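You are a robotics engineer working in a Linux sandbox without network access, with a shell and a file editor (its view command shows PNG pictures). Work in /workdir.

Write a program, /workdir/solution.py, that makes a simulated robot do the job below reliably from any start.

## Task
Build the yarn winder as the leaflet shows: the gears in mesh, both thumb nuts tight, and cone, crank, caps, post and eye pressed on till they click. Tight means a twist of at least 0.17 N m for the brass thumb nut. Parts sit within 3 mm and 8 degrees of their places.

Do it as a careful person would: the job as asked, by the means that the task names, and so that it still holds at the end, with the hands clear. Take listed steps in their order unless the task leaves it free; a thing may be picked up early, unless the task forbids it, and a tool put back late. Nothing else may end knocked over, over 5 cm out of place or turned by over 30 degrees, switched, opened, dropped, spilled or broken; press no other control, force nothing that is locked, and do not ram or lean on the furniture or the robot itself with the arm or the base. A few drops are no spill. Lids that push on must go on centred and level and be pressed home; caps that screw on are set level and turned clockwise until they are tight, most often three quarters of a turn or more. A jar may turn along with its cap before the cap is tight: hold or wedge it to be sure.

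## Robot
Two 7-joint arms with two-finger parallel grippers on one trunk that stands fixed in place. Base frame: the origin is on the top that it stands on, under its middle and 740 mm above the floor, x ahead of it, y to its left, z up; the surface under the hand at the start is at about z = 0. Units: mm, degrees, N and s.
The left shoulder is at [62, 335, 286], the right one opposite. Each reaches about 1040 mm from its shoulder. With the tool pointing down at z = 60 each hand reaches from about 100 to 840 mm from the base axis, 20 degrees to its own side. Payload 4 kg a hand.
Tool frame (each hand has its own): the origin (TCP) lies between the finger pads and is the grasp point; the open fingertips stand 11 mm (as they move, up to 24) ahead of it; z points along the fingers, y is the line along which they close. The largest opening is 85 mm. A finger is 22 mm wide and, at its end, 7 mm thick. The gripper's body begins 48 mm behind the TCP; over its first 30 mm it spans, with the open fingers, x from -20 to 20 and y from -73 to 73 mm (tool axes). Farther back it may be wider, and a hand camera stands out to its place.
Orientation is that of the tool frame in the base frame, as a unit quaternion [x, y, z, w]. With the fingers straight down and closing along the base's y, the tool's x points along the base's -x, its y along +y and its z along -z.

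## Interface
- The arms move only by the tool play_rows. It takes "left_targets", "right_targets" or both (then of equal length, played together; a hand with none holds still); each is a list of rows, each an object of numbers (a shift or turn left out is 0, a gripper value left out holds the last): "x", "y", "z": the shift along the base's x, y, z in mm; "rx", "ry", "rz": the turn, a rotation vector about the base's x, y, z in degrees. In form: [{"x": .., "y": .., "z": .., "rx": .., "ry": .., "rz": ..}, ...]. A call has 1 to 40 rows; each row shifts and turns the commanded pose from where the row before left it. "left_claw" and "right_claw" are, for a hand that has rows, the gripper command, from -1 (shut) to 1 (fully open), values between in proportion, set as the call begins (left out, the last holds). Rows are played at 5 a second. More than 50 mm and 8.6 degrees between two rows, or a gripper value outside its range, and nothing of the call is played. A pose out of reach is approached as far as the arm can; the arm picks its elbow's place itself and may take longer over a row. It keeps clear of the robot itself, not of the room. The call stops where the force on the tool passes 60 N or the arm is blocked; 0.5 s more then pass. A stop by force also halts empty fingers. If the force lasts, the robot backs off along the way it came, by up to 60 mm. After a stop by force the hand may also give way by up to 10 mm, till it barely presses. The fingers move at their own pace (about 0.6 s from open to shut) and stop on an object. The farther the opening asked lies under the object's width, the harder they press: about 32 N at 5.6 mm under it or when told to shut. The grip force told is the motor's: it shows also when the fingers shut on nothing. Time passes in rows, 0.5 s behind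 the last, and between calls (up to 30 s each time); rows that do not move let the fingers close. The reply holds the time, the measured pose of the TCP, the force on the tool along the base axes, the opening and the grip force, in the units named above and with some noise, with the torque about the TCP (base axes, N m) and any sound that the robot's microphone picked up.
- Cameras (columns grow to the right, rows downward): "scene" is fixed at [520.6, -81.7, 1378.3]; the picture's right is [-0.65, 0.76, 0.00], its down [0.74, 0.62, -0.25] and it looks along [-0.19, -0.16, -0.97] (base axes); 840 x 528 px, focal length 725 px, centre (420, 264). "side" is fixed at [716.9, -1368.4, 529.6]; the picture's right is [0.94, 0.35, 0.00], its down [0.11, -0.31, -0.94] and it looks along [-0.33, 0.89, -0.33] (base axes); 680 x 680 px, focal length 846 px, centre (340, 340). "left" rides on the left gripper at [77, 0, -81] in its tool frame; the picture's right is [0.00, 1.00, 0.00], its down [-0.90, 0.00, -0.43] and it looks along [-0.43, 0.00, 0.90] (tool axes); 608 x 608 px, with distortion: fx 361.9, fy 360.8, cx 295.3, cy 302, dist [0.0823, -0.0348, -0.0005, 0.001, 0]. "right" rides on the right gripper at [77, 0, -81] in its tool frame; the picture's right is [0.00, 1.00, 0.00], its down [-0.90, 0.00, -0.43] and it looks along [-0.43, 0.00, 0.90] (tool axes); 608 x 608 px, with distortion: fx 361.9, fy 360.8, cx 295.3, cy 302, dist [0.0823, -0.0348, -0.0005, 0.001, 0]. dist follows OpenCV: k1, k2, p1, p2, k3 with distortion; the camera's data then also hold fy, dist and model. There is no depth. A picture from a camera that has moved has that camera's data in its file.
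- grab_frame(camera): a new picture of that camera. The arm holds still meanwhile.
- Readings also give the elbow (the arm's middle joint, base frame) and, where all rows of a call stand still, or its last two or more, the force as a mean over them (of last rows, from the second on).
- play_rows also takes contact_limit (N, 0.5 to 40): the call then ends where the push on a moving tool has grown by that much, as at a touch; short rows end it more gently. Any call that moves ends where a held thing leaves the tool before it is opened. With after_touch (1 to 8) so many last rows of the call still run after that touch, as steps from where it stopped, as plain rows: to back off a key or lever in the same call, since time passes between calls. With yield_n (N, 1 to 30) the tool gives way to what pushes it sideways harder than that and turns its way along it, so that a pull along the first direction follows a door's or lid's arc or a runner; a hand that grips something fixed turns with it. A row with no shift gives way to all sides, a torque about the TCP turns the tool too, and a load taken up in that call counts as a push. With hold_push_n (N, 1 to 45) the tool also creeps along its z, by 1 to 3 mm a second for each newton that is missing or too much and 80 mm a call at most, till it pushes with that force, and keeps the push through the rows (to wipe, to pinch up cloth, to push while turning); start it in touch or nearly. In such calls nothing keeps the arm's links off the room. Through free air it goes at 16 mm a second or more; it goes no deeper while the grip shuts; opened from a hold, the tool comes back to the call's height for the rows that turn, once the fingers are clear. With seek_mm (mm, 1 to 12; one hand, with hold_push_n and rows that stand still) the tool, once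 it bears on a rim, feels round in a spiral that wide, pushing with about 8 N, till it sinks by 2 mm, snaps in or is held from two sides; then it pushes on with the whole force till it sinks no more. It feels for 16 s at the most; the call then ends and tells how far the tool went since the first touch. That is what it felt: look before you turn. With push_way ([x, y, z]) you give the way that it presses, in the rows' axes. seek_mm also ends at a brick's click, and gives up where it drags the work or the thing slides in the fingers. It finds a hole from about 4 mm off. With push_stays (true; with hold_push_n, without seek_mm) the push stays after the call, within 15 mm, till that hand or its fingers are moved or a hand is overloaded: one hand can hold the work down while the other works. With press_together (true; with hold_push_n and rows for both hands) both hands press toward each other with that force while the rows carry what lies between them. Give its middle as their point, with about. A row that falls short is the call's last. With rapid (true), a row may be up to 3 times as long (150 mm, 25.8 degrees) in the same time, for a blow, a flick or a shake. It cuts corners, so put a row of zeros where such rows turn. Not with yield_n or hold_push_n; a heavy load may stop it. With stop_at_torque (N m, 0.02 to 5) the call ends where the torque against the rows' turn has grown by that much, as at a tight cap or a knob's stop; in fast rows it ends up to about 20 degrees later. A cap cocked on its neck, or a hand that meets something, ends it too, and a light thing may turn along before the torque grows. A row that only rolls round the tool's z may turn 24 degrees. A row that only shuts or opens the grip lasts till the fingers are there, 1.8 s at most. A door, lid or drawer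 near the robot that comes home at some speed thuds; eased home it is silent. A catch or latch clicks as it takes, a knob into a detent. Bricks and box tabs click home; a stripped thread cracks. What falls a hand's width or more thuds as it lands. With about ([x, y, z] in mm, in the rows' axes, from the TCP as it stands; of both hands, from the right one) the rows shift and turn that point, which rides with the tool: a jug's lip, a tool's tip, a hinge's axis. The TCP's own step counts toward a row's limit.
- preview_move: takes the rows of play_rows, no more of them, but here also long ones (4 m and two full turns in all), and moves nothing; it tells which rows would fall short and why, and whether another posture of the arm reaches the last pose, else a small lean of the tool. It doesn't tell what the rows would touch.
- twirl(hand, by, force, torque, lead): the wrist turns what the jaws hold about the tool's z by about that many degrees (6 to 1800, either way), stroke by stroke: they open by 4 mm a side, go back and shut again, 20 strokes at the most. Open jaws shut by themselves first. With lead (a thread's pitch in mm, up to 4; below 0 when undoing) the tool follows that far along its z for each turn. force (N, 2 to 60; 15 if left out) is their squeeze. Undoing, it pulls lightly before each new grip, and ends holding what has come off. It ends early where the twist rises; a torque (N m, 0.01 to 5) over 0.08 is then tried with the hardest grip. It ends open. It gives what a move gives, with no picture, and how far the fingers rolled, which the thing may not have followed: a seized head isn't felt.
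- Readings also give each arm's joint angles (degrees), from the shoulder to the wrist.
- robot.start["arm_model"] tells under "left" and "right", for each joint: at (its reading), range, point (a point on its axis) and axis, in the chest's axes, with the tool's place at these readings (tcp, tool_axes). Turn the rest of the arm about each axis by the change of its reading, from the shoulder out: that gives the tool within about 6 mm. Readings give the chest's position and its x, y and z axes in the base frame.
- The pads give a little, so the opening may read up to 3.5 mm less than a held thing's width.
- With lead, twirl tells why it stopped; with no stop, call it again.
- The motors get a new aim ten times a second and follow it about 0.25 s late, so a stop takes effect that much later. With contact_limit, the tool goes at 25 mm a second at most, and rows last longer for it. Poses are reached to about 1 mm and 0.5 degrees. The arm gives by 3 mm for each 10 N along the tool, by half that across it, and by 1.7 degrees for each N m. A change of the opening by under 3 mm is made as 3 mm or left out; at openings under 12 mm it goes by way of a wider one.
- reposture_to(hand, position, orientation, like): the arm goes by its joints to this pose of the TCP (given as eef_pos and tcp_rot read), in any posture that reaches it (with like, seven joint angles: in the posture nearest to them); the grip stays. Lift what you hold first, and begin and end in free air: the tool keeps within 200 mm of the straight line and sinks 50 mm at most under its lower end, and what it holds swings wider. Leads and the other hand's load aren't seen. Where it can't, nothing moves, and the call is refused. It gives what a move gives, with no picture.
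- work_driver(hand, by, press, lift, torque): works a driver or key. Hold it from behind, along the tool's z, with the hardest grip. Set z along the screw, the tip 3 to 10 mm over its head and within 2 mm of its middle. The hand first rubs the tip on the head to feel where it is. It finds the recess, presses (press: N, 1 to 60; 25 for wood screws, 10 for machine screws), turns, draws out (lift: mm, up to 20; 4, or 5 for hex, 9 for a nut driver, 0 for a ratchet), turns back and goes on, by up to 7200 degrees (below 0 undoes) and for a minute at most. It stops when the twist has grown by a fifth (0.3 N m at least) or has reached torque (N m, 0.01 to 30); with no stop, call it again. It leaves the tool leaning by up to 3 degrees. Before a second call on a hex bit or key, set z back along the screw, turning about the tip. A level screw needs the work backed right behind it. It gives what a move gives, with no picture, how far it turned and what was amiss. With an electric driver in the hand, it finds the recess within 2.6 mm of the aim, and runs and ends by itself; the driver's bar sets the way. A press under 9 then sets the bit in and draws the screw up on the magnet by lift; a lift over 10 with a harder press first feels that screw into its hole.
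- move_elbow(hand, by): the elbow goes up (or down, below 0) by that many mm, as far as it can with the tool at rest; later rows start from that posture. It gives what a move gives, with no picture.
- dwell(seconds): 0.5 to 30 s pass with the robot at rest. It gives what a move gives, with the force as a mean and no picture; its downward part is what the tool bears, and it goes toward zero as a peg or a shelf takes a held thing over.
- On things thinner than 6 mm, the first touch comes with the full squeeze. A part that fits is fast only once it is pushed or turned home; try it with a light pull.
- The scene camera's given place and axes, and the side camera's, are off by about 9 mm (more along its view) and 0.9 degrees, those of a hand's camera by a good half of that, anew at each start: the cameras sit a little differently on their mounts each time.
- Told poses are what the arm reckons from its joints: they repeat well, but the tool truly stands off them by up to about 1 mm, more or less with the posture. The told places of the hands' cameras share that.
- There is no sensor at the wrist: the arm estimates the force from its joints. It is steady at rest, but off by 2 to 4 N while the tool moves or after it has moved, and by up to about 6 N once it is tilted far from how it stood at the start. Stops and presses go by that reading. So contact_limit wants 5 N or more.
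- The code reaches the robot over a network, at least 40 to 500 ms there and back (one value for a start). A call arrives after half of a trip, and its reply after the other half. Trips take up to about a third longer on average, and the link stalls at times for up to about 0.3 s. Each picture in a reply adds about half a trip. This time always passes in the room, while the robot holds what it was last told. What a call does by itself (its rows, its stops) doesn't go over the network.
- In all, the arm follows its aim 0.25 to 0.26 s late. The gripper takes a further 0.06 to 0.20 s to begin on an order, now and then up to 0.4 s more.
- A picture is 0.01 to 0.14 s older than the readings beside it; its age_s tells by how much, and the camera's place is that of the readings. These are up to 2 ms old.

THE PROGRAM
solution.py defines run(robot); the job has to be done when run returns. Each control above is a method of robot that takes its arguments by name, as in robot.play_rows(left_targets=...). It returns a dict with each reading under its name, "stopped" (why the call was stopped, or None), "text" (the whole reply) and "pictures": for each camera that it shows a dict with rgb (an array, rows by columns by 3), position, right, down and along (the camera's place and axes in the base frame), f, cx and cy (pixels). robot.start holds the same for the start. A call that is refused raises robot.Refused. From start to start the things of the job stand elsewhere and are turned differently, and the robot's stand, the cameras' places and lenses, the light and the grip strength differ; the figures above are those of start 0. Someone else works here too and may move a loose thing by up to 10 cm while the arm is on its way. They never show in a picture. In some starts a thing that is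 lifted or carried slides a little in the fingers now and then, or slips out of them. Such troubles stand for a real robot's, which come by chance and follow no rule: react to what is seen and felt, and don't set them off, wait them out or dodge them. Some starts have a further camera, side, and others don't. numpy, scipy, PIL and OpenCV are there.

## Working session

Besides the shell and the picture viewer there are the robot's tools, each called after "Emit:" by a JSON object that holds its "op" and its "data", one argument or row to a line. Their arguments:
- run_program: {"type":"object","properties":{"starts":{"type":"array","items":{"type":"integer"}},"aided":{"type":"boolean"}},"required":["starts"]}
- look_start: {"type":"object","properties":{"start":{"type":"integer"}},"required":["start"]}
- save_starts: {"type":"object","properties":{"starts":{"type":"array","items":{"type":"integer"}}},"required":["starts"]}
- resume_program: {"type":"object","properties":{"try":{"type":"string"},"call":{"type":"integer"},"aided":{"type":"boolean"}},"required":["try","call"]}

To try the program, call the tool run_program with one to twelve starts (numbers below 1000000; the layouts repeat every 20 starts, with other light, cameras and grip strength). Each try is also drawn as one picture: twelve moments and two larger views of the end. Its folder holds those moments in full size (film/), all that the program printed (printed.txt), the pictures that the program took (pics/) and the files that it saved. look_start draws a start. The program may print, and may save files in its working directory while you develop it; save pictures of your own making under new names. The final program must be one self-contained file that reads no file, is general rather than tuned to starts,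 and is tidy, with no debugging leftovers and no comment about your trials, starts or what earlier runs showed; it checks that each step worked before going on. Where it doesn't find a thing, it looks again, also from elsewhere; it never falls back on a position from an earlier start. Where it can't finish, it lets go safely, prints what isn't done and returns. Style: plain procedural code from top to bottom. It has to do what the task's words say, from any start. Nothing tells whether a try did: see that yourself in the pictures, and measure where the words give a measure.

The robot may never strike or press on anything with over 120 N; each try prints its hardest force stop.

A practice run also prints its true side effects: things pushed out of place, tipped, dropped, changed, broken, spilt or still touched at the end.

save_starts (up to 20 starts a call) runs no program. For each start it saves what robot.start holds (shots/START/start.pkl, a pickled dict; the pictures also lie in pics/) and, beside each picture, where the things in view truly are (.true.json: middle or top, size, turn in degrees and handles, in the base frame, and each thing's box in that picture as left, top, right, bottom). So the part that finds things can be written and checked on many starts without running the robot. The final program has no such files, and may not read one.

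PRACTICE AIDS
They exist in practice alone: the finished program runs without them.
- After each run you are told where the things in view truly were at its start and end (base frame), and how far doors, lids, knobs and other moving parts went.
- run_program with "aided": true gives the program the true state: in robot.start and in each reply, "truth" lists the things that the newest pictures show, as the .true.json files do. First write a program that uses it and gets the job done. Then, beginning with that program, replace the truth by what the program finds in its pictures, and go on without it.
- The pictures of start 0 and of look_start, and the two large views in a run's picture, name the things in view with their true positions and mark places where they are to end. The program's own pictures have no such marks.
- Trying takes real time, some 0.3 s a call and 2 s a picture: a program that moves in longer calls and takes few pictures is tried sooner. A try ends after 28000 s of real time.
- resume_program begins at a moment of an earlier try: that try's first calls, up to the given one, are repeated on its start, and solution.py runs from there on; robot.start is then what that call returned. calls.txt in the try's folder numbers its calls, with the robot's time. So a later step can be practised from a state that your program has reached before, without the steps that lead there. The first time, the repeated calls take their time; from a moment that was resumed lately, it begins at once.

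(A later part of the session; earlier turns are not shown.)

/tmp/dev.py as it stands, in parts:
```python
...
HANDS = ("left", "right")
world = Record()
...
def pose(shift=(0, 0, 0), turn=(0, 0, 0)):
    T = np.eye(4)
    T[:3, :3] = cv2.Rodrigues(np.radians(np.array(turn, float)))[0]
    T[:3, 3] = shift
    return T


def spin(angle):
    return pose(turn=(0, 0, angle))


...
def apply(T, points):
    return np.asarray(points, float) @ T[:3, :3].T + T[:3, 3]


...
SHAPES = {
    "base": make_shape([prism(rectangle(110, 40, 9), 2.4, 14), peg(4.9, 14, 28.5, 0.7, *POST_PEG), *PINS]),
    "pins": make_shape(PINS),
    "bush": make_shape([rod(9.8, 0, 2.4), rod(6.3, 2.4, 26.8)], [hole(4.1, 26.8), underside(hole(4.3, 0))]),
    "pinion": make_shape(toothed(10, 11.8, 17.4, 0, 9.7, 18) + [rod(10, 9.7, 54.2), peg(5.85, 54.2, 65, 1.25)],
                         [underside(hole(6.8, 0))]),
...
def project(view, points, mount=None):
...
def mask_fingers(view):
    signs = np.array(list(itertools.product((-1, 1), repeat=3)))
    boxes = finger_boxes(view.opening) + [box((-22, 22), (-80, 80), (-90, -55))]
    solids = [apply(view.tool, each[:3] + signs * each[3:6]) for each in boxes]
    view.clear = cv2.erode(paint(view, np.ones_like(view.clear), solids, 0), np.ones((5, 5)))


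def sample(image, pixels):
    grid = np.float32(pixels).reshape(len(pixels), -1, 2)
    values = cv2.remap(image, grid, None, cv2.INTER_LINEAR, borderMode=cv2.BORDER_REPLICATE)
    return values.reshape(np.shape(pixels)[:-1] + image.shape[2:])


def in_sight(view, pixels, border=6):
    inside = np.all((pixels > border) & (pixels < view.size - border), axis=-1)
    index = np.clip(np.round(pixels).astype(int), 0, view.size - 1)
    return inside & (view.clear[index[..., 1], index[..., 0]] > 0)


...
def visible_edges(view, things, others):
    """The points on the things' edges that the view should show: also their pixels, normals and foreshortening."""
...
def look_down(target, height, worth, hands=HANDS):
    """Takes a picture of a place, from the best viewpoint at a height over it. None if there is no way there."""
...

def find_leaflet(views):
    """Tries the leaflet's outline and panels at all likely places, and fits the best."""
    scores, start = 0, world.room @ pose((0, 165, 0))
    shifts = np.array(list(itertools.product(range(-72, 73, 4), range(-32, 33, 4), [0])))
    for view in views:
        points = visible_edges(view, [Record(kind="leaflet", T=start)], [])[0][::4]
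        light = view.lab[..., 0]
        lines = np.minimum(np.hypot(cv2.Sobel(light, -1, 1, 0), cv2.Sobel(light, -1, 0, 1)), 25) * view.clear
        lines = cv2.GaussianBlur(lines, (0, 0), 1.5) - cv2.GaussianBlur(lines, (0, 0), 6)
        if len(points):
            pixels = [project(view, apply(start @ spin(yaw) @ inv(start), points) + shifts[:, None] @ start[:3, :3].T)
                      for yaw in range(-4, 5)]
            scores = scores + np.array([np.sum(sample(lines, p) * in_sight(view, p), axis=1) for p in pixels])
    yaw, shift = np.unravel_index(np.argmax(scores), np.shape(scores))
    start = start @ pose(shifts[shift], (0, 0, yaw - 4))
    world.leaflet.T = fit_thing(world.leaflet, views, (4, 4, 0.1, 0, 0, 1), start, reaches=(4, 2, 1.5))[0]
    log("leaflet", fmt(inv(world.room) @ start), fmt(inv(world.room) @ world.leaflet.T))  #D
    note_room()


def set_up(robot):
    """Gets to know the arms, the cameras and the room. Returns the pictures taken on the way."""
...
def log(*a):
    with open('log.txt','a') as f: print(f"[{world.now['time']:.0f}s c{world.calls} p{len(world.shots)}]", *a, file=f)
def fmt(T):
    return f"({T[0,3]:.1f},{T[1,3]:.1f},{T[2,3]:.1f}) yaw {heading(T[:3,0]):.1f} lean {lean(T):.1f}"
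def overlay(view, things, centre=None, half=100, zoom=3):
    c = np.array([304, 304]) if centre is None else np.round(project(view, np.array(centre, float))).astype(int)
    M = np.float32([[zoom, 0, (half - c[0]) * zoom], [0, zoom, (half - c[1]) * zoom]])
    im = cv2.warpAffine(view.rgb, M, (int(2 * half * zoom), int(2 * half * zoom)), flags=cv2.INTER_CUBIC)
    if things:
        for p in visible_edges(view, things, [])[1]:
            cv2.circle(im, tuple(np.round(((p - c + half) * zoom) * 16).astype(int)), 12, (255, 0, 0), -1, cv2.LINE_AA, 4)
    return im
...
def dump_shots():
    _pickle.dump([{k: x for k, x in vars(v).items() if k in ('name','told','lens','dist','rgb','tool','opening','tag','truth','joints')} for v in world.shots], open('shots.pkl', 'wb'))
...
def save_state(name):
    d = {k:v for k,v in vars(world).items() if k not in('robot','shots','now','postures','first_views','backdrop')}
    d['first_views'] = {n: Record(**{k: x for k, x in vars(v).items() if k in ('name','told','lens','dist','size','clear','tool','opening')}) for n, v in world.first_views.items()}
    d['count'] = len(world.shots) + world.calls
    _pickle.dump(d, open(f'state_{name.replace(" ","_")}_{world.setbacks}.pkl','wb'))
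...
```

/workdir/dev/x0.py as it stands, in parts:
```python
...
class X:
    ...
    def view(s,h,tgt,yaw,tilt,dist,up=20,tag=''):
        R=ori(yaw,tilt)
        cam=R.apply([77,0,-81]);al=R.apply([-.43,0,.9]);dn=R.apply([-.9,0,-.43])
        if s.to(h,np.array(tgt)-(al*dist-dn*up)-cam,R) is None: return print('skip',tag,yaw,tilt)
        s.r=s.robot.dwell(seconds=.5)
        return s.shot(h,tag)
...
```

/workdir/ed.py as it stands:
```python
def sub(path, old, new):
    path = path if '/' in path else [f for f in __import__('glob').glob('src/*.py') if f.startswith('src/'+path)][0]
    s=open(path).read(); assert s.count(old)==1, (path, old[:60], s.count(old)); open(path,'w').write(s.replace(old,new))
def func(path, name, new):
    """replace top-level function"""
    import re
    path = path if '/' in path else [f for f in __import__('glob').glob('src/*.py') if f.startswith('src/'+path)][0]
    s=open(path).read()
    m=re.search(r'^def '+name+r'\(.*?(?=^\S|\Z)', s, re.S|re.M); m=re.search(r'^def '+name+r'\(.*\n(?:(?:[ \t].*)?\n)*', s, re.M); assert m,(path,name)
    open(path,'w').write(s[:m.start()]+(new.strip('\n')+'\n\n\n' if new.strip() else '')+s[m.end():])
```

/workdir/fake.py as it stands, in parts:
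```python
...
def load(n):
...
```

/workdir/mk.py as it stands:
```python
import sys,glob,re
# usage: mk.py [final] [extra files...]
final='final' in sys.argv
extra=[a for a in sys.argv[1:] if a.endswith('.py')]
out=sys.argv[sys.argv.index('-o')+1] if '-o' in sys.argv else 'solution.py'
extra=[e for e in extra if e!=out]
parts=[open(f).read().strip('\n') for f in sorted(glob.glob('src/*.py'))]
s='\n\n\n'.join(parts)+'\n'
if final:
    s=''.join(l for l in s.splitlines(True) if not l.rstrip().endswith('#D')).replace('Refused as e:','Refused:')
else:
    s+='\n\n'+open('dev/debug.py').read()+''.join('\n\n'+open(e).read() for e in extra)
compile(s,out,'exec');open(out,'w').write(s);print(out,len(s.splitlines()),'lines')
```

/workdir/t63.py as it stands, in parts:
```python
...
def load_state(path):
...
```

View /workdir/v/a.png

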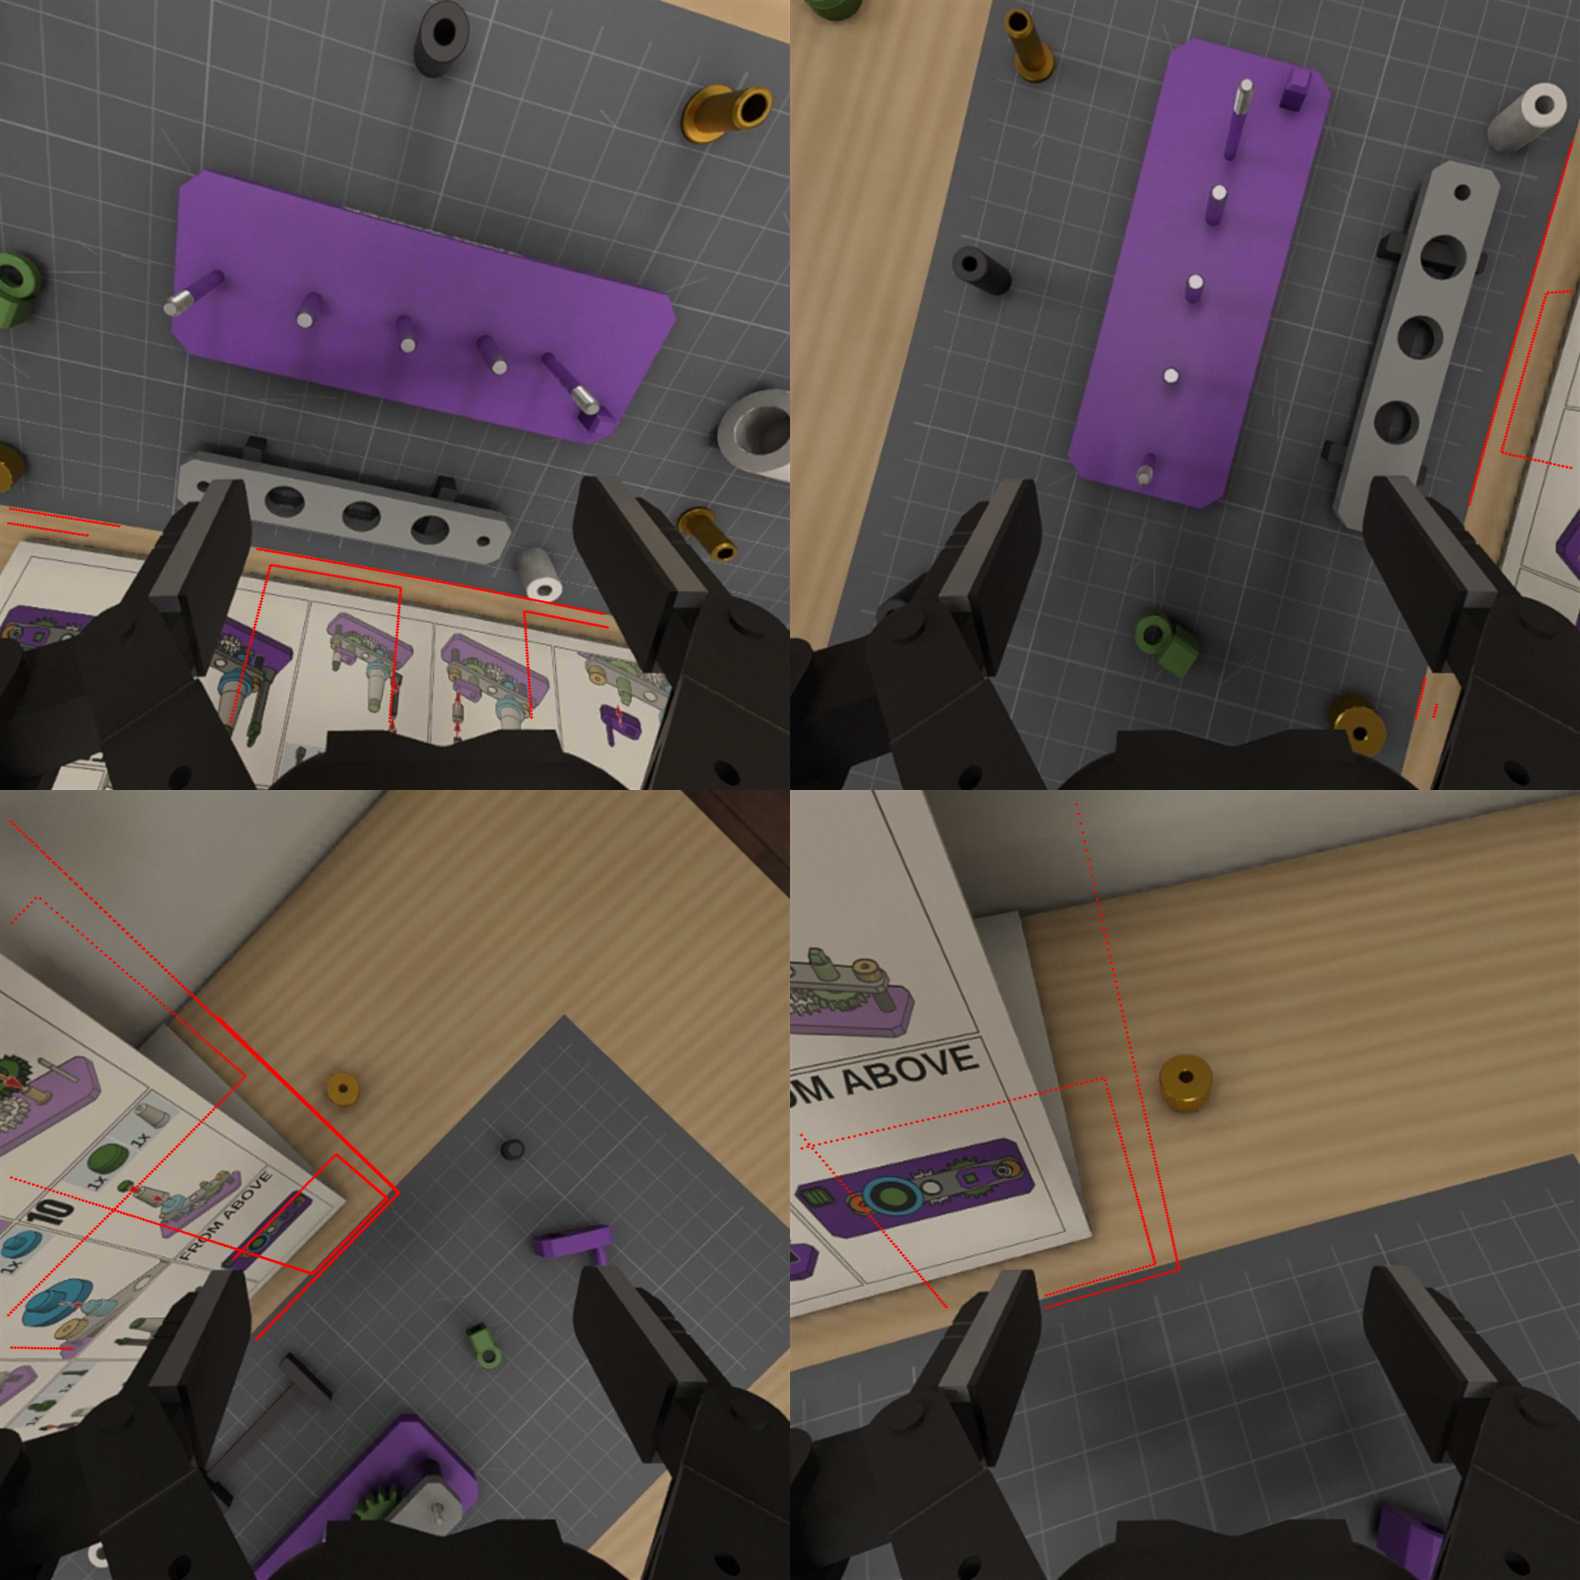

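```bash
cd /workdir; nproc; sed -n '/^def visible_edges/,/^def fit_thing/p' src/c_vision.py; sed -n '/^def survey/,$p' src/f_parts.py; cat > t93.py <<'E'
exec(open("t91.py").read().split("if __name__=='__main__':\n    load314")[0])
def load_run(d):
    load_state(d+'/state_first_bush_0.pkl'); old=world.leaflet.T.copy()
    world.things=[t for t in world.things if t.kind in('pole','foot','base','leaflet')]
    V=[]
    for s in pickle.load(open(d+'/shots.pkl','rb')):
        if s['name'] in HANDS:
            v=Record(**s); v.size=np.array(v.rgb.shape[1::-1]); V.append(v)
    return old,V
def prep(v):
    v.lab=cv2.cvtColor(cv2.GaussianBlur(v.rgb.astype(np.float32)/255,(0,0),0.6),cv2.COLOR_RGB2Lab); v.clear=np.ones(v.rgb.shape[:2],np.uint8); mask_fingers(v); return v
shifts = np.array(list(itertools.product(range(-72, 73, 4), range(-32, 33, 4), [0])))
def maps(view,start):
    points = visible_edges(view, [Record(kind="leaflet", T=start)], [])[0][::4]
    if not len(points): return np.zeros((2,9,len(shifts))),0
    light = view.lab[..., 0]
    A = np.minimum(np.hypot(cv2.Sobel(light, -1, 1, 0), cv2.Sobel(light, -1, 0, 1)), 25) * view.clear
    B = np.minimum(cv2.morphologyEx(light, cv2.MORPH_BLACKHAT, np.ones((7, 7))), 12) * view.clear
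    Ls=[cv2.GaussianBlur(l, (0, 0), 1.5) - cv2.GaussianBlur(l, (0, 0), 6) for l in (A,B)]
    pixels = [project(view, apply(start @ spin(yaw) @ inv(start), points) + shifts[:, None] @ start[:3, :3].T) for yaw in range(-4, 5)]
    S=[in_sight(view,p) for p in pixels]
    return np.array([[np.sum(sample(l, p) * s, axis=1) for p,s in zip(pixels,S)] for l in Ls]),len(points)
def best(S):
    y,i=np.unravel_index(S.argmax(),S.shape); far=np.abs(shifts-shifts[i]).max(axis=1)>12
    return f'({shifts[i][0]:3d},{shifts[i][1]+165},{y-4:2d}) {S[:,far].max()/S.max():.2f}'
def one(d):
    old,V=load_run(d); start=world.room@pose((0,165,0))
    n=lambda v: in_sight(prep(v),project(v,apply(start,SHAPES['leaflet'].points[::20]))).mean()
    first=sum(maps(prep(v),start)[0] for v in V[:6])
    more=sorted(V[6:40],key=lambda v:-n(v))[:5]; rest=sum(maps(v,start)[0] for v in more)
    return f'{d[5:]} old {fmt(inv(world.room)@old)[:24]:24s} first A {best(first[0])} B {best(first[1])} | more A {best(rest[0])} B {best(rest[1])}'
if __name__=='__main__':
    from multiprocessing import Pool
    cv2.setNumThreads(1)
    with Pool(int(os.environ.get('N',2))) as p:
        for r in p.imap(one,[d for d in sorted(glob.glob('runs/03[2-4]_*')) if os.path.exists(d+'/shots.pkl')]): print(r,flush=True)
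E
time OMP_NUM_THREADS=1 SOL=/tmp/dev.py timeout 200 python3 t93.py
```

```text
2
def visible_edges(view, things, others):
    """The points on the things' edges that the view should show: also their pixels, normals and foreshortening."""
    eye = camera(view)[:3, 3]
    points, along = [], []
    for thing in things:
        shape, local_eye = SHAPES[thing.kind], apply(inv(thing.T), eye)
        sight = local_eye - shape.points
        front1, front2 = np.sum(shape.face1 * sight, axis=1) > 0, np.sum(shape.face2 * sight, axis=1) > 0
        index = np.flatnonzero((front1 != front2) | (front1 & shape.sharp))
        index = index[in_sight(view, project(view, apply(thing.T, shape.points[index])))]
        index = index[~hidden(shape, local_eye, shape.points[index], shape.owner[index])]
        for other in [*things, *others]:
            if other is not thing and len(index):
                back = inv(other.T)
                index = index[~hidden(SHAPES[other.kind], apply(back, eye), apply(back @ thing.T, shape.points[index]))]
        points.append(apply(thing.T, shape.points[index]))
        along.append(shape.along[index] @ thing.T[:3, :3].T)
    points, along = np.vstack(points), np.vstack(along)
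    pixels = project(view, points)
    tangent = unit(project(view, points + 0.5 * along) - pixels)
    return points, pixels, tangent[:, ::-1] * (1, -1), norm(np.cross(along, unit(points - eye)), axis=1)


def nearest_edges(image, pixels, normals, reach):
    """For each pixel: how far along its normal an edge lies in the image, and how clear that edge is."""
    steps = np.arange(-reach - 1, reach + 1.1, 0.5)
    across = pixels[:, None] + steps[:, None] * normals[:, None]
    profile = sum(sample(image, across + k * normals[:, None, ::-1] * (1, -1)) for k in (-1, 0, 1)) / 3
    slope = norm(profile[:, 2:] - profile[:, :-2], axis=2)
    inner = slope[:, 1:-1]
    peak = (inner >= slope[:, 2:]) & (inner >= slope[:, :-2])
    best = np.argmax(peak * inner / (inner + 6) * np.exp(-(steps[2:-2] / reach) ** 2), axis=1)
    rows = np.arange(len(best))
    before, top, after = (slope[rows, best + i] for i in range(3))
    offset = steps[best + 2] + 0.25 * (before - after) / np.minimum(before - 2 * top + after, -1e-6)
    return np.clip(offset, -reach - 1, reach + 1), peak[rows, best] * top ** 2 / (top ** 2 + 9)


def fit_edges(things, views, spread, reaches=(5, 3, 2, 1.5), frame=None, others=(), calibrate=False, layer="lab"):
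    """Finds the motion that lays the things' edges on those of the pictures, and a score from 0 to 1.

    spread: how far they may be off, in shifts and turns along the axes of frame (level axes if left out).
    With calibrate, the mount of the views' camera is corrected as well.
    """
    frame = pose(things[0].T[:3, 3]) if frame is None else frame
    name = views[0].name
    first_mount = world.mounts.get(name, np.zeros(6))
    spread = np.r_[spread, np.array([5, 5, 5, 0.6, 0.6, 0.6]) * calibrate]
    free = np.flatnonzero(spread)
    x = np.zeros(12)
    score = 0.0

    def motion(x):
        return frame @ pose(x[:3], x[3:6]) @ inv(frame)

    def misses(x):
        mount = first_mount + x[6:] if calibrate else None
        return np.concatenate([np.sum((project(view, apply(motion(x), points), mount) - found) * normals, axis=1)
                               for view, points, found, normals in seen])

    for reach in reaches:
        seen, weights = [], []
        moved = [Record(kind=thing.kind, T=motion(x) @ thing.T) for thing in things]
        for view in views:
            points, pixels, normals, length = visible_edges(view, moved, others)
            if len(points) >= 8:
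                offset, weight = nearest_edges(getattr(view, layer), pixels, normals, reach)
                seen.append((view, apply(inv(motion(x)), points), pixels + normals * offset[:, None], normals))
                weights.append([weight * length, length])
        if not seen:
            return np.eye(4), 0.0
        clarity, length = np.hstack(weights)
        miss = misses(x)
        slopes = np.stack([(misses(x + 0.01 * np.eye(12)[i]) - miss) / 0.01 for i in free], axis=1)
        prior = 1 / spread[free] ** 2
        change = np.zeros(len(free))
        for width in (1, 0.6, 0.4, 0.3):
            weight = clarity / (1 + ((miss + slopes @ change) / (width * reach)) ** 2) ** 2
            change = -np.linalg.solve(slopes.T @ (slopes * weight[:, None]) + np.diag(prior),
                                      slopes.T @ (weight * miss) + prior * x[free])
        x[free] += change
        score = np.sum(clarity * np.exp(-(miss + slopes @ change) ** 2)) / length.sum()
        if calibrate:
            world.mounts[name] = first_mount + x[6:]
    return motion(x), score


def all_but(*things):
    return [thing for thing in world.things if all(thing is not skipped for skipped in things)]


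def fit_thing(thing, views, spread, start=None, **options):
def survey(first_views=()):
    """Looks over the table till all parts are on the map, with a closer look in between where a guess is in doubt."""
    wanted, pool, views, fresh = likely_places(), [], [], list(first_views)
    patience = np.ones_like(wanted)
    for count in range(24):
        for view in fresh:
            wanted *= 1 - 0.8 * shown(view)
            add_guesses(pool, view, views)
            pool = accept_guesses(pool, views, 0.5 if view is not fresh[-1] else 0.3 if count < 14 else 0.2)
        if not missing_kinds():
            break
        doubts = sum((guess.rank * around(guess.T[:3, 3], 35) * patience for guess in pool[:3]), 0 * wanted)
        closer = count > 1 and count % 2 == 0 and doubts.max() > 0.13
        target, view = look_where_wanted(doubts, 160) if closer else look_where_wanted(wanted, 250)
        patience *= 1 - 0.6 * around(target, 60) * closer
        log("search", count, missing_kinds(), target.round(), [(g.kind, round(float(g.rank), 2)) for g in pool[:3]])  #D
        wanted *= 1 - 0.5 * around(target, 90)
        fresh = [view] if view else []


def look_at_loose_part(part, view):
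    """Measures where a part stands, from close by, and notes the parts around it that are gone."""
    sort_pixels(view, True)
    for thing in loose_parts():
        fit, share, _ = match_outline(view, thing.kind, thing.T, 8)
        well_seen = share > 0.9 and norm(thing.T[:3, 3] - view.told[:3, 3]) < 300
        if thing is not part and world.setbacks < 2 and well_seen and fit < 0.15:
            log("gone?", thing.kind, fmt(thing.T), fit, share)  #D
            lose(thing)
    fit, share, shifted = match_outline(view, part.kind, part.T, 24)
    rough = [settle(part.kind, start, [view], (8, 5, 3, 2, 1.5)) for start in (part.T, shifted)]
    T, score = settle_at_any_turn(part.kind, max(rough, key=lambda fit: fit[1])[0], [view])
    log("look", part.kind, step_between(part.T, T), "fit %.2f share %.2f score %.2f" % (fit, share, score))  #D
    if score < (0.35 if fit < 0.35 else 0.2 if fit < 0.6 else 0.12):
        keep("miss_" + part.kind, view, part.T[:3, 3], 200, 2)  #D
        lose(part)
    part.T = not_below_table(part.kind, T)
    if world.last_seen is not None:
        raise Setback("a part is not where it was")
032_start127 old (-4.8,165.1,0.0) yaw -1. first A ( -4,165,-2) 0.91 B ( -4,165,-1) 0.88 | more A ( -8,145,-2) 0.84 B ( -8,153,-2) 0.81
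032_start131 old (-16.3,169.5,-0.0) yaw - first A (-16,169,-2) 0.99 B (-16,169,-1) 0.80 | more A (-20,169,-1) 0.54 B (-20,173,-2) 0.68
032_start134 old (-0.0,160.4,-0.0) yaw -0 first A (  0,161, 0) 0.93 B ( 56,181,-1) 0.91 | more A (-24,181,-1) 0.49 B (-24,181,-1) 0.58
032_start136 old (36.9,169.8,0.1) yaw -0. first A ( 36,169, 0) 0.74 B ( 36,169,-1) 0.97 | more A ( 36,169,-1) 0.39 B ( 36,169,-1) 0.44
032_start137 old (3.7,173.5,0.2) yaw -0.6 first A (  4,173,-1) 0.69 B (  4,173, 0) 0.87 | more A (  4,173, 0) 0.47 B (  4,173,-1) 0.52
032_start138 old (-0.1,160.4,-0.1) yaw 0. first A (  4,161, 0) 0.92 B ( 24,173, 2) 0.78 | more A ( 28,165, 3) 0.64 B ( 20,161, 1) 0.70
032_start139 old (12.5,161.3,-0.0) yaw 2. first A ( 12,161, 2) 0.75 B ( 12,161, 3) 0.68 | more A ( 12,161, 3) 0.54 B ( 12,161, 3) 0.44
033_start200 old (-0.3,160.5,0.0) yaw -0. first A ( -8,161, 0) 0.96 B (-36,177,-2) 0.92 | more A ( -4,177,-2) 0.67 B ( -8,173,-3) 0.95
033_start201 old (-21.2,165.9,0.5) yaw 0. first A (-20,165, 1) 0.76 B (-20,165, 1) 0.88 | more A (-20,165, 1) 0.92 B (-20,165, 1) 0.99
033_start202 old (7.6,157.0,0.3) yaw 2.8  first A (  8,157, 3) 0.97 B ( 48,157, 3) 0.97 | more A ( 48,157, 3) 0.53 B ( 48,157, 2) 0.92
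033_start203 old (-19.4,156.8,-0.1) yaw - first A (-20,157,-2) 0.77 B (-72,157,-2) 0.93 | more A (-20,157,-2) 0.50 B (-20,153,-1) 0.71
033_start205 old (8.2,173.1,0.2) yaw 0.1  first A (  8,173, 0) 0.72 B (  4,173,-1) 0.93 | more A (  8,173, 0) 0.62 B (  8,173, 0) 0.73
033_start206 old (7.2,173.3,-0.1) yaw 0.0 first A (  8,173, 0) 0.70 B (  4,169, 0) 0.73 | more A (  8,169,-1) 0.63 B (  8,161, 0) 0.87
033_start208 old (-0.5,160.9,-0.0) yaw -0 first A (  4,161, 0) 1.00 B (-12,173,-2) 0.80 | more A ( 68,169,-2) 0.70 B (-12,169,-1) 1.00
033_start210 old (-12.5,181.2,0.4) yaw 1. first A (-12,181, 1) 0.76 B ( 32,181, 1) 0.99 | more A (-12,181, 1) 0.65 B (-12,181, 1) 0.54
034_start204 old (13.3,178.5,0.0) yaw -0. first A ( 16,177,-1) 0.81 B ( 16,177,-1) 0.92 | more A ( 16,177,-1) 0.49 B ( 16,177, 0) 0.58
034_start209 old (32.6,177.9,-0.1) yaw 1. first A ( 32,177, 2) 0.91 B ( 32,177, 1) 0.95 | more A ( 32,177, 1) 0.68 B ( 32,177, 1) 0.57
034_start212 old (7.5,173.7,0.1) yaw 0.1  first A (  8,173, 0) 0.87 B (  8,173, 0) 0.94 | more A (  8,173, 0) 0.51 B (  4,173, 0) 0.73
034_start213 old (-12.1,174.0,0.2) yaw -2 first A (-12,173,-2) 0.74 B (-12,173,-2) 0.82 | more A (-12,169,-4) 0.37 B ( 32,169,-2) 0.87
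034_start215 old (-7.5,147.9,0.0) yaw -1. first A ( -8,149,-2) 0.84 B ( -8,145,-1) 0.79 | more A ( -4,145,-1) 0.50 B ( -8,145,-2) 0.69
034_start223 old (-19.3,156.9,-0.0) yaw - first A (-16,157,-1) 0.79 B ( 36,153,-2) 0.93 | more A (-16,157, 0) 0.57 B (-20,153,-2) 0.75
034_start227 old (-1.0,165.6,0.1) yaw -1. first A (  0,165,-1) 0.70 B (  0,165,-1) 0.86 | more A ( -4,165,-2) 0.35 B (  0,161,-1) 0.74
034_start238 old (0.1,160.7,0.0) yaw -0.3 first A (  0,161, 0) 0.92 B ( 28,173, 2) 0.85 | more A ( 28,173, 3) 0.66 B ( 28,173, 3) 0.65
real	0m58.052s
user	1m15.879s
sys	0m31.958s
```

```bash
cd /workdir; cp -r src /tmp/src_035; python3 - <<'E'
from ed import *
sub('f_find', '''def find_leaflet(views):
''', '''def look_at_leaflet():
    """Takes a picture toward each end of the leaflet, with as much of it in view as can be had."""
    points = apply(world.leaflet.T, SHAPES["leaflet"].points[::20])

    def worth(view):
        return in_sight(view, project(view, points)).mean()

    views = [look_down(apply(world.room, (x, 130, 0)), 280, worth) for x in (-120, 120)]
    return [view for view in views if view]


def find_leaflet(views):
''')
sub('f_find', "    find_leaflet(views)\n", "    find_leaflet(look_at_leaflet() or views)\n")
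E
python3 mk.py; cp solution.py /tmp/dev.py; cat >> solution.py <<'E'

def run(robot):
    set_up(robot)
    log('time', world.now['time'], fmt(inv(world.room) @ world.leaflet.T))
    save_state('first bush'); dump_shots()
    ims = [overlay(s, [], None, 304, 1) for s in []]
    print(fmt(inv(world.room) @ world.leaflet.T), world.now['time'])
E
```

```text
solution.py 2601 lines
```

Emit:
{"op": "run_program", "data": {
  "starts": [314,138,200,208,202,317,310,127],
  "aided": true
}}

```text
start 314: the program ran to its end; ended at 106 s after 42 calls; force stops 0; side effects: none; picture: runs/036_start314/film.png
truly, at the start (base frame, mm): brass bush middle [276.0, -239.0, 14.0], turned -99.0 degrees; brass bush middle [339.0, -321.0, 14.0], turned 76.0 degrees; brass bush middle [397.0, -116.0, 14.0], turned 35.0 degrees; blue pinion middle [328.0, -28.0, 33.0], turned 2.0 degrees; white double gear middle [181.0, -246.0, 19.0], turned -42.0 degrees; green drive gear middle [729.0, -623.0, 33.0], turned 80.0 degrees; black spacer middle [543.0, -504.0, 16.0], turned -155.0 degrees; black spacer middle [422.0, -395.0, 16.0], turned 28.0 degrees; grey bridge plate middle [561.0, -235.0, 16.0], turned -45.0 degrees; white crank grip middle [491.0, -134.0, 12.0], turned -47.0 degrees; blue platter middle [196.0, -101.0, 14.0], turned 13.0 degrees; brass thumb nut middle [708.0, -351.0, 7.0], turned 160.0 degrees; brass thumb nut middle [824.0, -308.0, 7.0], turned -72.0 degrees; purple crank middle [691.0, -482.0, 12.0], turned -80.0 degrees; black end cap middle [776.0, -437.0, 7.0], turned 141.0 degrees; white yarn cone middle [339.0, -148.0, 17.0], turned 124.0 degrees
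truly, at the end (base frame, mm): brass bush middle [276.0, -239.0, 14.0], turned -99.0 degrees; brass bush middle [339.0, -321.0, 14.0], turned 76.0 degrees; brass bush middle [397.0, -116.0, 14.0], turned 35.0 degrees; blue pinion middle [328.0, -28.0, 33.0], turned 2.0 degrees; white double gear middle [181.0, -246.0, 19.0], turned -42.0 degrees; green drive gear middle [729.0, -623.0, 33.0], turned 80.0 degrees; black spacer middle [543.0, -504.0, 16.0], turned -155.0 degrees; black spacer middle [422.0, -395.0, 16.0], turned 28.0 degrees; grey bridge plate middle [561.0, -235.0, 16.0], turned -45.0 degrees; white crank grip middle [491.0, -134.0, 12.0], turned -47.0 degrees; blue platter middle [196.0, -101.0, 14.0], turned 13.0 degrees; brass thumb nut middle [708.0, -351.0, 7.0], turned 160.0 degrees; brass thumb nut middle [824.0, -308.0, 7.0], turned -72.0 degrees; purple crank middle [691.0, -482.0, 12.0], turned -80.0 degrees; black end cap middle [776.0, -437.0, 7.0], turned 141.0 degrees; white yarn cone middle [339.0, -148.0, 17.0], turned 124.0 degrees
(-24.3,181.7,0.5) yaw -0.7 lean 0.0 105.8

start 138: the program ran to its end; ended at 122 s after 46 calls; force stops 0; side effects: none; picture: runs/036_start138/film.png
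truly, at the start (base frame, mm): brass bush middle [316.0, -194.0, 14.0], turned -21.0 degrees; brass bush middle [89.0, -45.0, 14.0], turned 162.0 degrees; brass bush middle [447.0, -274.0, 14.0], turned -67.0 degrees; blue pinion middle [271.0, 108.0, 33.0], turned -109.0 degrees; white double gear middle [51.0, 166.0, 19.0], turned -162.0 degrees; green drive gear middle [546.0, -371.0, 33.0], turned 127.0 degrees; black spacer middle [218.0, -92.0, 16.0], turned -150.0 degrees; black spacer middle [420.0, -221.0, 16.0], turned 6.0 degrees; grey bridge plate middle [419.0, -23.0, 16.0], turned -45.0 degrees; white crank grip middle [649.0, -328.0, 12.0], turned -93.0 degrees; blue platter middle [153.0, 24.0, 14.0], turned -23.0 degrees; brass thumb nut middle [519.0, -172.0, 7.0], turned -135.0 degrees; brass thumb nut middle [375.0, -295.0, 7.0], turned 105.0 degrees; purple crank middle [722.0, -159.0, 12.0], turned -154.0 degrees; black end cap middle [417.0, -76.0, 7.0], turned -31.0 degrees; white yarn cone middle [105.0, -123.0, 17.0], turned -158.0 degrees
truly, at the end (base frame, mm): brass bush middle [316.0, -194.0, 14.0], turned -21.0 degrees; brass bush middle [89.0, -45.0, 14.0], turned 162.0 degrees; brass bush middle [447.0, -274.0, 14.0], turned -67.0 degrees; blue pinion middle [271.0, 108.0, 33.0], turned -109.0 degrees; white double gear middle [51.0, 166.0, 19.0], turned -162.0 degrees; green drive gear middle [546.0, -371.0, 33.0], turned 127.0 degrees; black spacer middle [218.0, -92.0, 16.0], turned -150.0 degrees; black spacer middle [420.0, -221.0, 16.0], turned 6.0 degrees; grey bridge plate middle [419.0, -23.0, 16.0], turned -45.0 degrees; white crank grip middle [649.0, -328.0, 12.0], turned -93.0 degrees; blue platter middle [153.0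, 24.0, 14.0], turned -23.0 degrees; brass thumb nut middle [519.0, -172.0, 7.0], turned -135.0 degrees; brass thumb nut middle [375.0, -295.0, 7.0], turned 105.0 degrees; purple crank middle [722.0, -159.0, 12.0], turned -154.0 degrees; black end cap middle [417.0, -76.0, 7.0], turned -31.0 degrees; white yarn cone middle [105.0, -123.0, 17.0], turned -158.0 degrees
(24.5,172.2,0.3) yaw 2.3 lean 0.0 121.2

start 200: the program ran to its end; ended at 125 s after 43 calls; force stops 0; side effects: none; picture: runs/036_start200/film.png
truly, at the start (base frame, mm): brass bush middle [347.0, 6.0, 14.0], turned -51.0 degrees; brass bush middle [363.0, -344.0, 14.0], turned 101.0 degrees; brass bush middle [230.0, 14.0, 14.0], turned -82.0 degrees; blue pinion middle [-12.0, -147.0, 33.0], turned 175.0 degrees; white double gear middle [97.0, -190.0, 19.0], turned -158.0 degrees; green drive gear middle [539.0, -344.0, 33.0], turned 144.0 degrees; black spacer middle [323.0, -246.0, 16.0], turned -54.0 degrees; black spacer middle [337.0, -309.0, 16.0], turned -49.0 degrees; grey bridge plate middle [419.0, -94.0, 16.0], turned -45.0 degrees; white crank grip middle [688.0, -274.0, 12.0], turned -165.0 degrees; blue platter middle [165.0, -108.0, 14.0], turned 43.0 degrees; brass thumb nut middle [500.0, -243.0, 7.0], turned 120.0 degrees; brass thumb nut middle [662.0, -333.0, 7.0], turned 62.0 degrees; purple crank middle [463.0, -528.0, 12.0], turned 83.0 degrees; black end cap middle [616.0, -319.0, 7.0], turned 58.0 degrees; white yarn cone middle [128.0, -11.0, 17.0], turned -145.0 degrees
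truly, at the end (base frame, mm): brass bush middle [347.0, 6.0, 14.0], turned -51.0 degrees; brass bush middle [363.0, -344.0, 14.0], turned 101.0 degrees; brass bush middle [230.0, 14.0, 14.0], turned -82.0 degrees; blue pinion middle [-12.0, -147.0, 33.0], turned 175.0 degrees; white double gear middle [97.0, -190.0, 19.0], turned -158.0 degrees; green drive gear middle [539.0, -344.0, 33.0], turned 144.0 degrees; black spacer middle [323.0, -246.0, 16.0], turned -54.0 degrees; black spacer middle [337.0, -309.0, 16.0], turned -49.0 degrees; grey bridge plate middle [419.0, -94.0, 16.0], turned -45.0 degrees; white crank grip middle [688.0, -274.0, 12.0], turned -165.0 degrees; blue platter middle [165.0, -108.0, 14.0], turned 43.0 degrees; brass thumb nut middle [500.0, -243.0, 7.0], turned 120.0 degrees; brass thumb nut middle [662.0, -333.0, 7.0], turned 62.0 degrees; purple crank middle [463.0, -528.0, 12.0], turned 83.0 degrees; black end cap middle [616.0, -319.0, 7.0], turned 58.0 degrees; white yarn cone middle [128.0, -11.0, 17.0], turned -145.0 degrees
(-4.4,177.3,0.2) yaw -2.2 lean 0.0 123.9

start 208: the program ran to its end; ended at 115 s after 41 calls; force stops 0; side effects: none; picture: runs/036_start208/film.png
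truly, at the start (base frame, mm): brass bush middle [274.0, 82.0, 14.0], turned -164.0 degrees; brass bush middle [55.0, -109.0, 14.0], turned 104.0 degrees; brass bush middle [129.0, 2.0, 14.0], turned 139.0 degrees; blue pinion middle [384.0, -240.0, 33.0], turned -36.0 degrees; white double gear middle [40.0, 184.0, 19.0], turned -127.0 degrees; green drive gear middle [305.0, -358.0, 33.0], turned -7.0 degrees; black spacer middle [497.0, -139.0, 16.0], turned -134.0 degrees; black spacer middle [79.0, -47.0, 16.0], turned 163.0 degrees; grey bridge plate middle [349.0, -23.0, 16.0], turned -45.0 degrees; white crank grip middle [424.0, -137.0, 12.0], turned 87.0 degrees; blue platter middle [214.0, -209.0, 14.0], turned -51.0 degrees; brass thumb nut middle [487.0, -204.0, 7.0], turned -175.0 degrees; brass thumb nut middle [410.0, -380.0, 7.0], turned 74.0 degrees; purple crank middle [525.0, -419.0, 12.0], turned 158.0 degrees; black end cap middle [268.0, -234.0, 7.0], turned 54.0 degrees; white yarn cone middle [-61.0, -109.0, 17.0], turned 134.0 degrees
truly, at the end (base frame, mm): brass bush middle [274.0, 82.0, 14.0], turned -164.0 degrees; brass bush middle [55.0, -109.0, 14.0], turned 104.0 degrees; brass bush middle [129.0, 2.0, 14.0], turned 139.0 degrees; blue pinion middle [384.0, -240.0, 33.0], turned -36.0 degrees; white double gear middle [40.0, 184.0, 19.0], turned -127.0 degrees; green drive gear middle [305.0, -358.0, 33.0], turned -7.0 degrees; black spacer middle [497.0, -139.0, 16.0], turned -134.0 degrees; black spacer middle [79.0, -47.0, 16.0], turned 163.0 degrees; grey bridge plate middle [349.0, -23.0, 16.0], turned -45.0 degrees; white crank grip middle [424.0, -137.0, 12.0], turned 87.0 degrees; blue platter middle [214.0, -209.0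, 14.0], turned -51.0 degrees; brass thumb nut middle [487.0, -204.0, 7.0], turned -175.0 degrees; brass thumb nut middle [410.0, -380.0, 7.0], turned 74.0 degrees; purple crank middle [525.0, -419.0, 12.0], turned 158.0 degrees; black end cap middle [268.0, -234.0, 7.0], turned 54.0 degrees; white yarn cone middle [-61.0, -109.0, 17.0], turned 134.0 degrees
(68.7,169.6,0.0) yaw -2.5 lean 0.0 114.7

start 202: the program ran to its end; ended at 121 s after 41 calls; force stops 0; side effects: none; picture: runs/036_start202/film.png
truly, at the start (base frame, mm): brass bush middle [441.0, -88.0, 14.0], turned -58.0 degrees; brass bush middle [303.0, -36.0, 14.0], turned 154.0 degrees; brass bush middle [148.0, -42.0, 14.0], turned -22.0 degrees; blue pinion middle [357.0, -40.0, 33.0], turned 148.0 degrees; white double gear middle [452.0, 143.0, 19.0], turned 12.0 degrees; green drive gear middle [504.0, -604.0, 33.0], turned -51.0 degrees; black spacer middle [219.0, -40.0, 16.0], turned 114.0 degrees; black spacer middle [227.0, -473.0, 16.0], turned 146.0 degrees; grey bridge plate middle [480.0, -213.0, 16.0], turned -90.0 degrees; white crank grip middle [438.0, -155.0, 12.0], turned -18.0 degrees; blue platter middle [200.0, 63.0, 14.0], turned -155.0 degrees; brass thumb nut middle [427.0, -353.0, 7.0], turned -14.0 degrees; brass thumb nut middle [287.0, -577.0, 7.0], turned -89.0 degrees; purple crank middle [90.0, -449.0, 12.0], turned 125.0 degrees; black end cap middle [317.0, -354.0, 7.0], turned -101.0 degrees; white yarn cone middle [623.0, 63.0, 17.0], turned 174.0 degrees
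truly, at the end (base frame, mm): brass bush middle [441.0, -88.0, 14.0], turned -58.0 degrees; brass bush middle [303.0, -36.0, 14.0], turned 154.0 degrees; brass bush middle [148.0, -42.0, 14.0], turned -22.0 degrees; blue pinion middle [357.0, -40.0, 33.0], turned 148.0 degrees; white double gear middle [452.0, 143.0, 19.0], turned 12.0 degrees; green drive gear middle [504.0, -604.0, 33.0], turned -51.0 degrees; black spacer middle [219.0, -40.0, 16.0], turned 114.0 degrees; black spacer middle [227.0, -473.0, 16.0], turned 146.0 degrees; grey bridge plate middle [480.0, -213.0, 16.0], turned -90.0 degrees; white crank grip middle [438.0, -155.0, 12.0], turned -18.0 degrees; blue platter middle [200.0, 63.0, 14.0], turned -155.0 degrees; brass thumb nut middle [427.0, -353.0, 7.0], turned -14.0 degrees; brass thumb nut middle [287.0, -577.0, 7.0], turned -89.0 degrees; purple crank middle [90.0, -449.0, 12.0], turned 125.0 degrees; black end cap middle [317.0, -354.0, 7.0], turned -101.0 degrees; white yarn cone middle [623.0, 63.0, 17.0], turned 174.0 degrees
(49.2,158.3,0.3) yaw 3.1 lean 0.0 120.6

start 317: the program ran to its end; ended at 99 s after 33 calls; force stops 0; side effects: none; picture: runs/036_start317/film.png
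truly, at the start (base frame, mm): brass bush middle [276.0, 225.0, 14.0], turned 137.0 degrees; brass bush middle [165.0, 243.0, 14.0], turned 151.0 degrees; brass bush middle [132.0, 164.0, 14.0], turned 136.0 degrees; blue pinion middle [86.0, 55.0, 33.0], turned -72.0 degrees; white double gear middle [185.0, 340.0, 19.0], turned -46.0 degrees; green drive gear middle [211.0, -143.0, 33.0], turned -19.0 degrees; black spacer middle [264.0, -293.0, 16.0], turned -12.0 degrees; black spacer middle [368.0, -152.0, 16.0], turned -59.0 degrees; grey bridge plate middle [330.0, 37.0, 16.0], turned -90.0 degrees; white crank grip middle [316.0, -87.0, 12.0], turned -127.0 degrees; blue platter middle [276.0, 382.0, 14.0], turned -16.0 degrees; brass thumb nut middle [368.0, -250.0, 7.0], turned 1.0 degrees; brass thumb nut middle [190.0, -253.0, 7.0], turned -91.0 degrees; purple crank middle [123.0, -24.0, 12.0], turned 165.0 degrees; black end cap middle [239.0, -231.0, 7.0], turned -84.0 degrees; white yarn cone middle [-32.0, 208.0, 17.0], turned 30.0 degrees
truly, at the end (base frame, mm): brass bush middle [276.0, 225.0, 14.0], turned 137.0 degrees; brass bush middle [165.0, 243.0, 14.0], turned 151.0 degrees; brass bush middle [132.0, 164.0, 14.0], turned 136.0 degrees; blue pinion middle [86.0, 55.0, 33.0], turned -72.0 degrees; white double gear middle [185.0, 340.0, 19.0], turned -46.0 degrees; green drive gear middle [211.0, -143.0, 33.0], turned -19.0 degrees; black spacer middle [264.0, -293.0, 16.0], turned -12.0 degrees; black spacer middle [368.0, -152.0, 16.0], turned -59.0 degrees; grey bridge plate middle [330.0, 37.0, 16.0], turned -90.0 degrees; white crank grip middle [316.0, -87.0, 12.0], turned -127.0 degrees; blue platter middle [276.0, 382.0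, 14.0], turned -16.0 degrees; brass thumb nut middle [368.0, -250.0, 7.0], turned 1.0 degrees; brass thumb nut middle [190.0, -253.0, 7.0], turned -91.0 degrees; purple crank middle [123.0, -24.0, 12.0], turned 165.0 degrees; black end cap middle [239.0, -231.0, 7.0], turned -84.0 degrees; white yarn cone middle [-32.0, 208.0, 17.0], turned 30.0 degrees
(4.5,172.9,0.1) yaw -0.0 lean 0.0 98.4

start 310: the program ran to its end; ended at 120 s after 44 calls; force stops 0; side effects: none; picture: runs/036_start310/film.png
truly, at the start (base frame, mm): brass bush middle [192.0, 194.0, 14.0], turned 54.0 degrees; brass bush middle [179.0, 390.0, 14.0], turned -9.0 degrees; brass bush middle [86.0, 167.0, 14.0], turned -118.0 degrees; blue pinion middle [409.0, 538.0, 33.0], turned 12.0 degrees; white double gear middle [221.0, 470.0, 19.0], turned -91.0 degrees; green drive gear middle [252.0, -59.0, 33.0], turned 31.0 degrees; black spacer middle [104.0, -1.0, 16.0], turned -148.0 degrees; black spacer middle [254.0, 389.0, 16.0], turned 74.0 degrees; grey bridge plate middle [380.0, 187.0, 16.0], turned -90.0 degrees; white crank grip middle [415.0, 348.0, 12.0], turned -93.0 degrees; blue platter middle [331.0, 536.0, 14.0], turned 166.0 degrees; brass thumb nut middle [288.0, -149.0, 7.0], turned 21.0 degrees; brass thumb nut middle [488.0, -157.0, 7.0], turned -81.0 degrees; purple crank middle [202.0, -137.0, 12.0], turned 162.0 degrees; black end cap middle [338.0, 61.0, 7.0], turned -41.0 degrees; white yarn cone middle [69.0, 504.0, 17.0], turned 118.0 degrees
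truly, at the end (base frame, mm): brass bush middle [192.0, 194.0, 14.0], turned 54.0 degrees; brass bush middle [179.0, 390.0, 14.0], turned -9.0 degrees; brass bush middle [86.0, 167.0, 14.0], turned -118.0 degrees; blue pinion middle [409.0, 538.0, 33.0], turned 12.0 degrees; white double gear middle [221.0, 470.0, 19.0], turned -91.0 degrees; green drive gear middle [252.0, -59.0, 33.0], turned 31.0 degrees; black spacer middle [104.0, -1.0, 16.0], turned -148.0 degrees; black spacer middle [254.0, 389.0, 16.0], turned 74.0 degrees; grey bridge plate middle [380.0, 187.0, 16.0], turned -90.0 degrees; white crank grip middle [415.0, 348.0, 12.0], turned -93.0 degrees; blue platter middle [331.0, 536.0, 14.0], turned 166.0 degrees; brass thumb nut middle [288.0, -149.0, 7.0], turned 21.0 degrees; brass thumb nut middle [488.0, -157.0, 7.0], turned -81.0 degrees; purple crank middle [202.0, -137.0, 12.0], turned 162.0 degrees; black end cap middle [338.0, 61.0, 7.0], turned -41.0 degrees; white yarn cone middle [69.0, 504.0, 17.0], turned 118.0 degrees
(-12.5,182.3,0.6) yaw 1.2 lean 0.0 119.8

start 127: the program ran to its end; ended at 98 s after 38 calls; force stops 0; side effects: none; picture: runs/036_start127/film.png
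truly, at the start (base frame, mm): brass bush middle [281.0, -16.0, 14.0], turned 50.0 degrees; brass bush middle [480.0, -138.0, 14.0], turned 58.0 degrees; brass bush middle [678.0, -396.0, 14.0], turned -105.0 degrees; blue pinion middle [420.0, 46.0, 33.0], turned -155.0 degrees; white double gear middle [89.0, -184.0, 19.0], turned 109.0 degrees; green drive gear middle [622.0, -464.0, 33.0], turned 89.0 degrees; black spacer middle [369.0, -456.0, 16.0], turned -71.0 degrees; black spacer middle [753.0, -502.0, 16.0], turned 108.0 degrees; grey bridge plate middle [563.0, -237.0, 16.0], turned -40.0 degrees; white crank grip middle [662.0, -559.0, 12.0], turned -49.0 degrees; blue platter middle [271.0, -368.0, 14.0], turned 92.0 degrees; brass thumb nut middle [858.0, -479.0, 7.0], turned 108.0 degrees; brass thumb nut middle [569.0, -612.0, 7.0], turned -12.0 degrees; purple crank middle [460.0, -469.0, 12.0], turned -178.0 degrees; black end cap middle [404.0, -368.0, 7.0], turned 137.0 degrees; white yarn cone middle [312.0, -214.0, 17.0], turned 3.0 degrees
truly, at the end (base frame, mm): brass bush middle [281.0, -16.0, 14.0], turned 50.0 degrees; brass bush middle [480.0, -138.0, 14.0], turned 58.0 degrees; brass bush middle [678.0, -396.0, 14.0], turned -105.0 degrees; blue pinion middle [420.0, 46.0, 33.0], turned -155.0 degrees; white double gear middle [89.0, -184.0, 19.0], turned 109.0 degrees; green drive gear middle [622.0, -464.0, 33.0], turned 89.0 degrees; black spacer middle [369.0, -456.0, 16.0], turned -71.0 degrees; black spacer middle [753.0, -502.0, 16.0], turned 108.0 degrees; grey bridge plate middle [563.0, -237.0, 16.0], turned -40.0 degrees; white crank grip middle [662.0, -559.0, 12.0], turned -49.0 degrees; blue platter middle [271.0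, -368.0, 14.0], turned 92.0 degrees; brass thumb nut middle [858.0, -479.0, 7.0], turned 108.0 degrees; brass thumb nut middle [569.0, -612.0, 7.0], turned -12.0 degrees; purple crank middle [460.0, -469.0, 12.0], turned -178.0 degrees; black end cap middle [404.0, -368.0, 7.0], turned 137.0 degrees; white yarn cone middle [312.0, -214.0, 17.0], turned 3.0 degrees
(-3.0,157.8,0.1) yaw -1.1 lean 0.0 97.6
```

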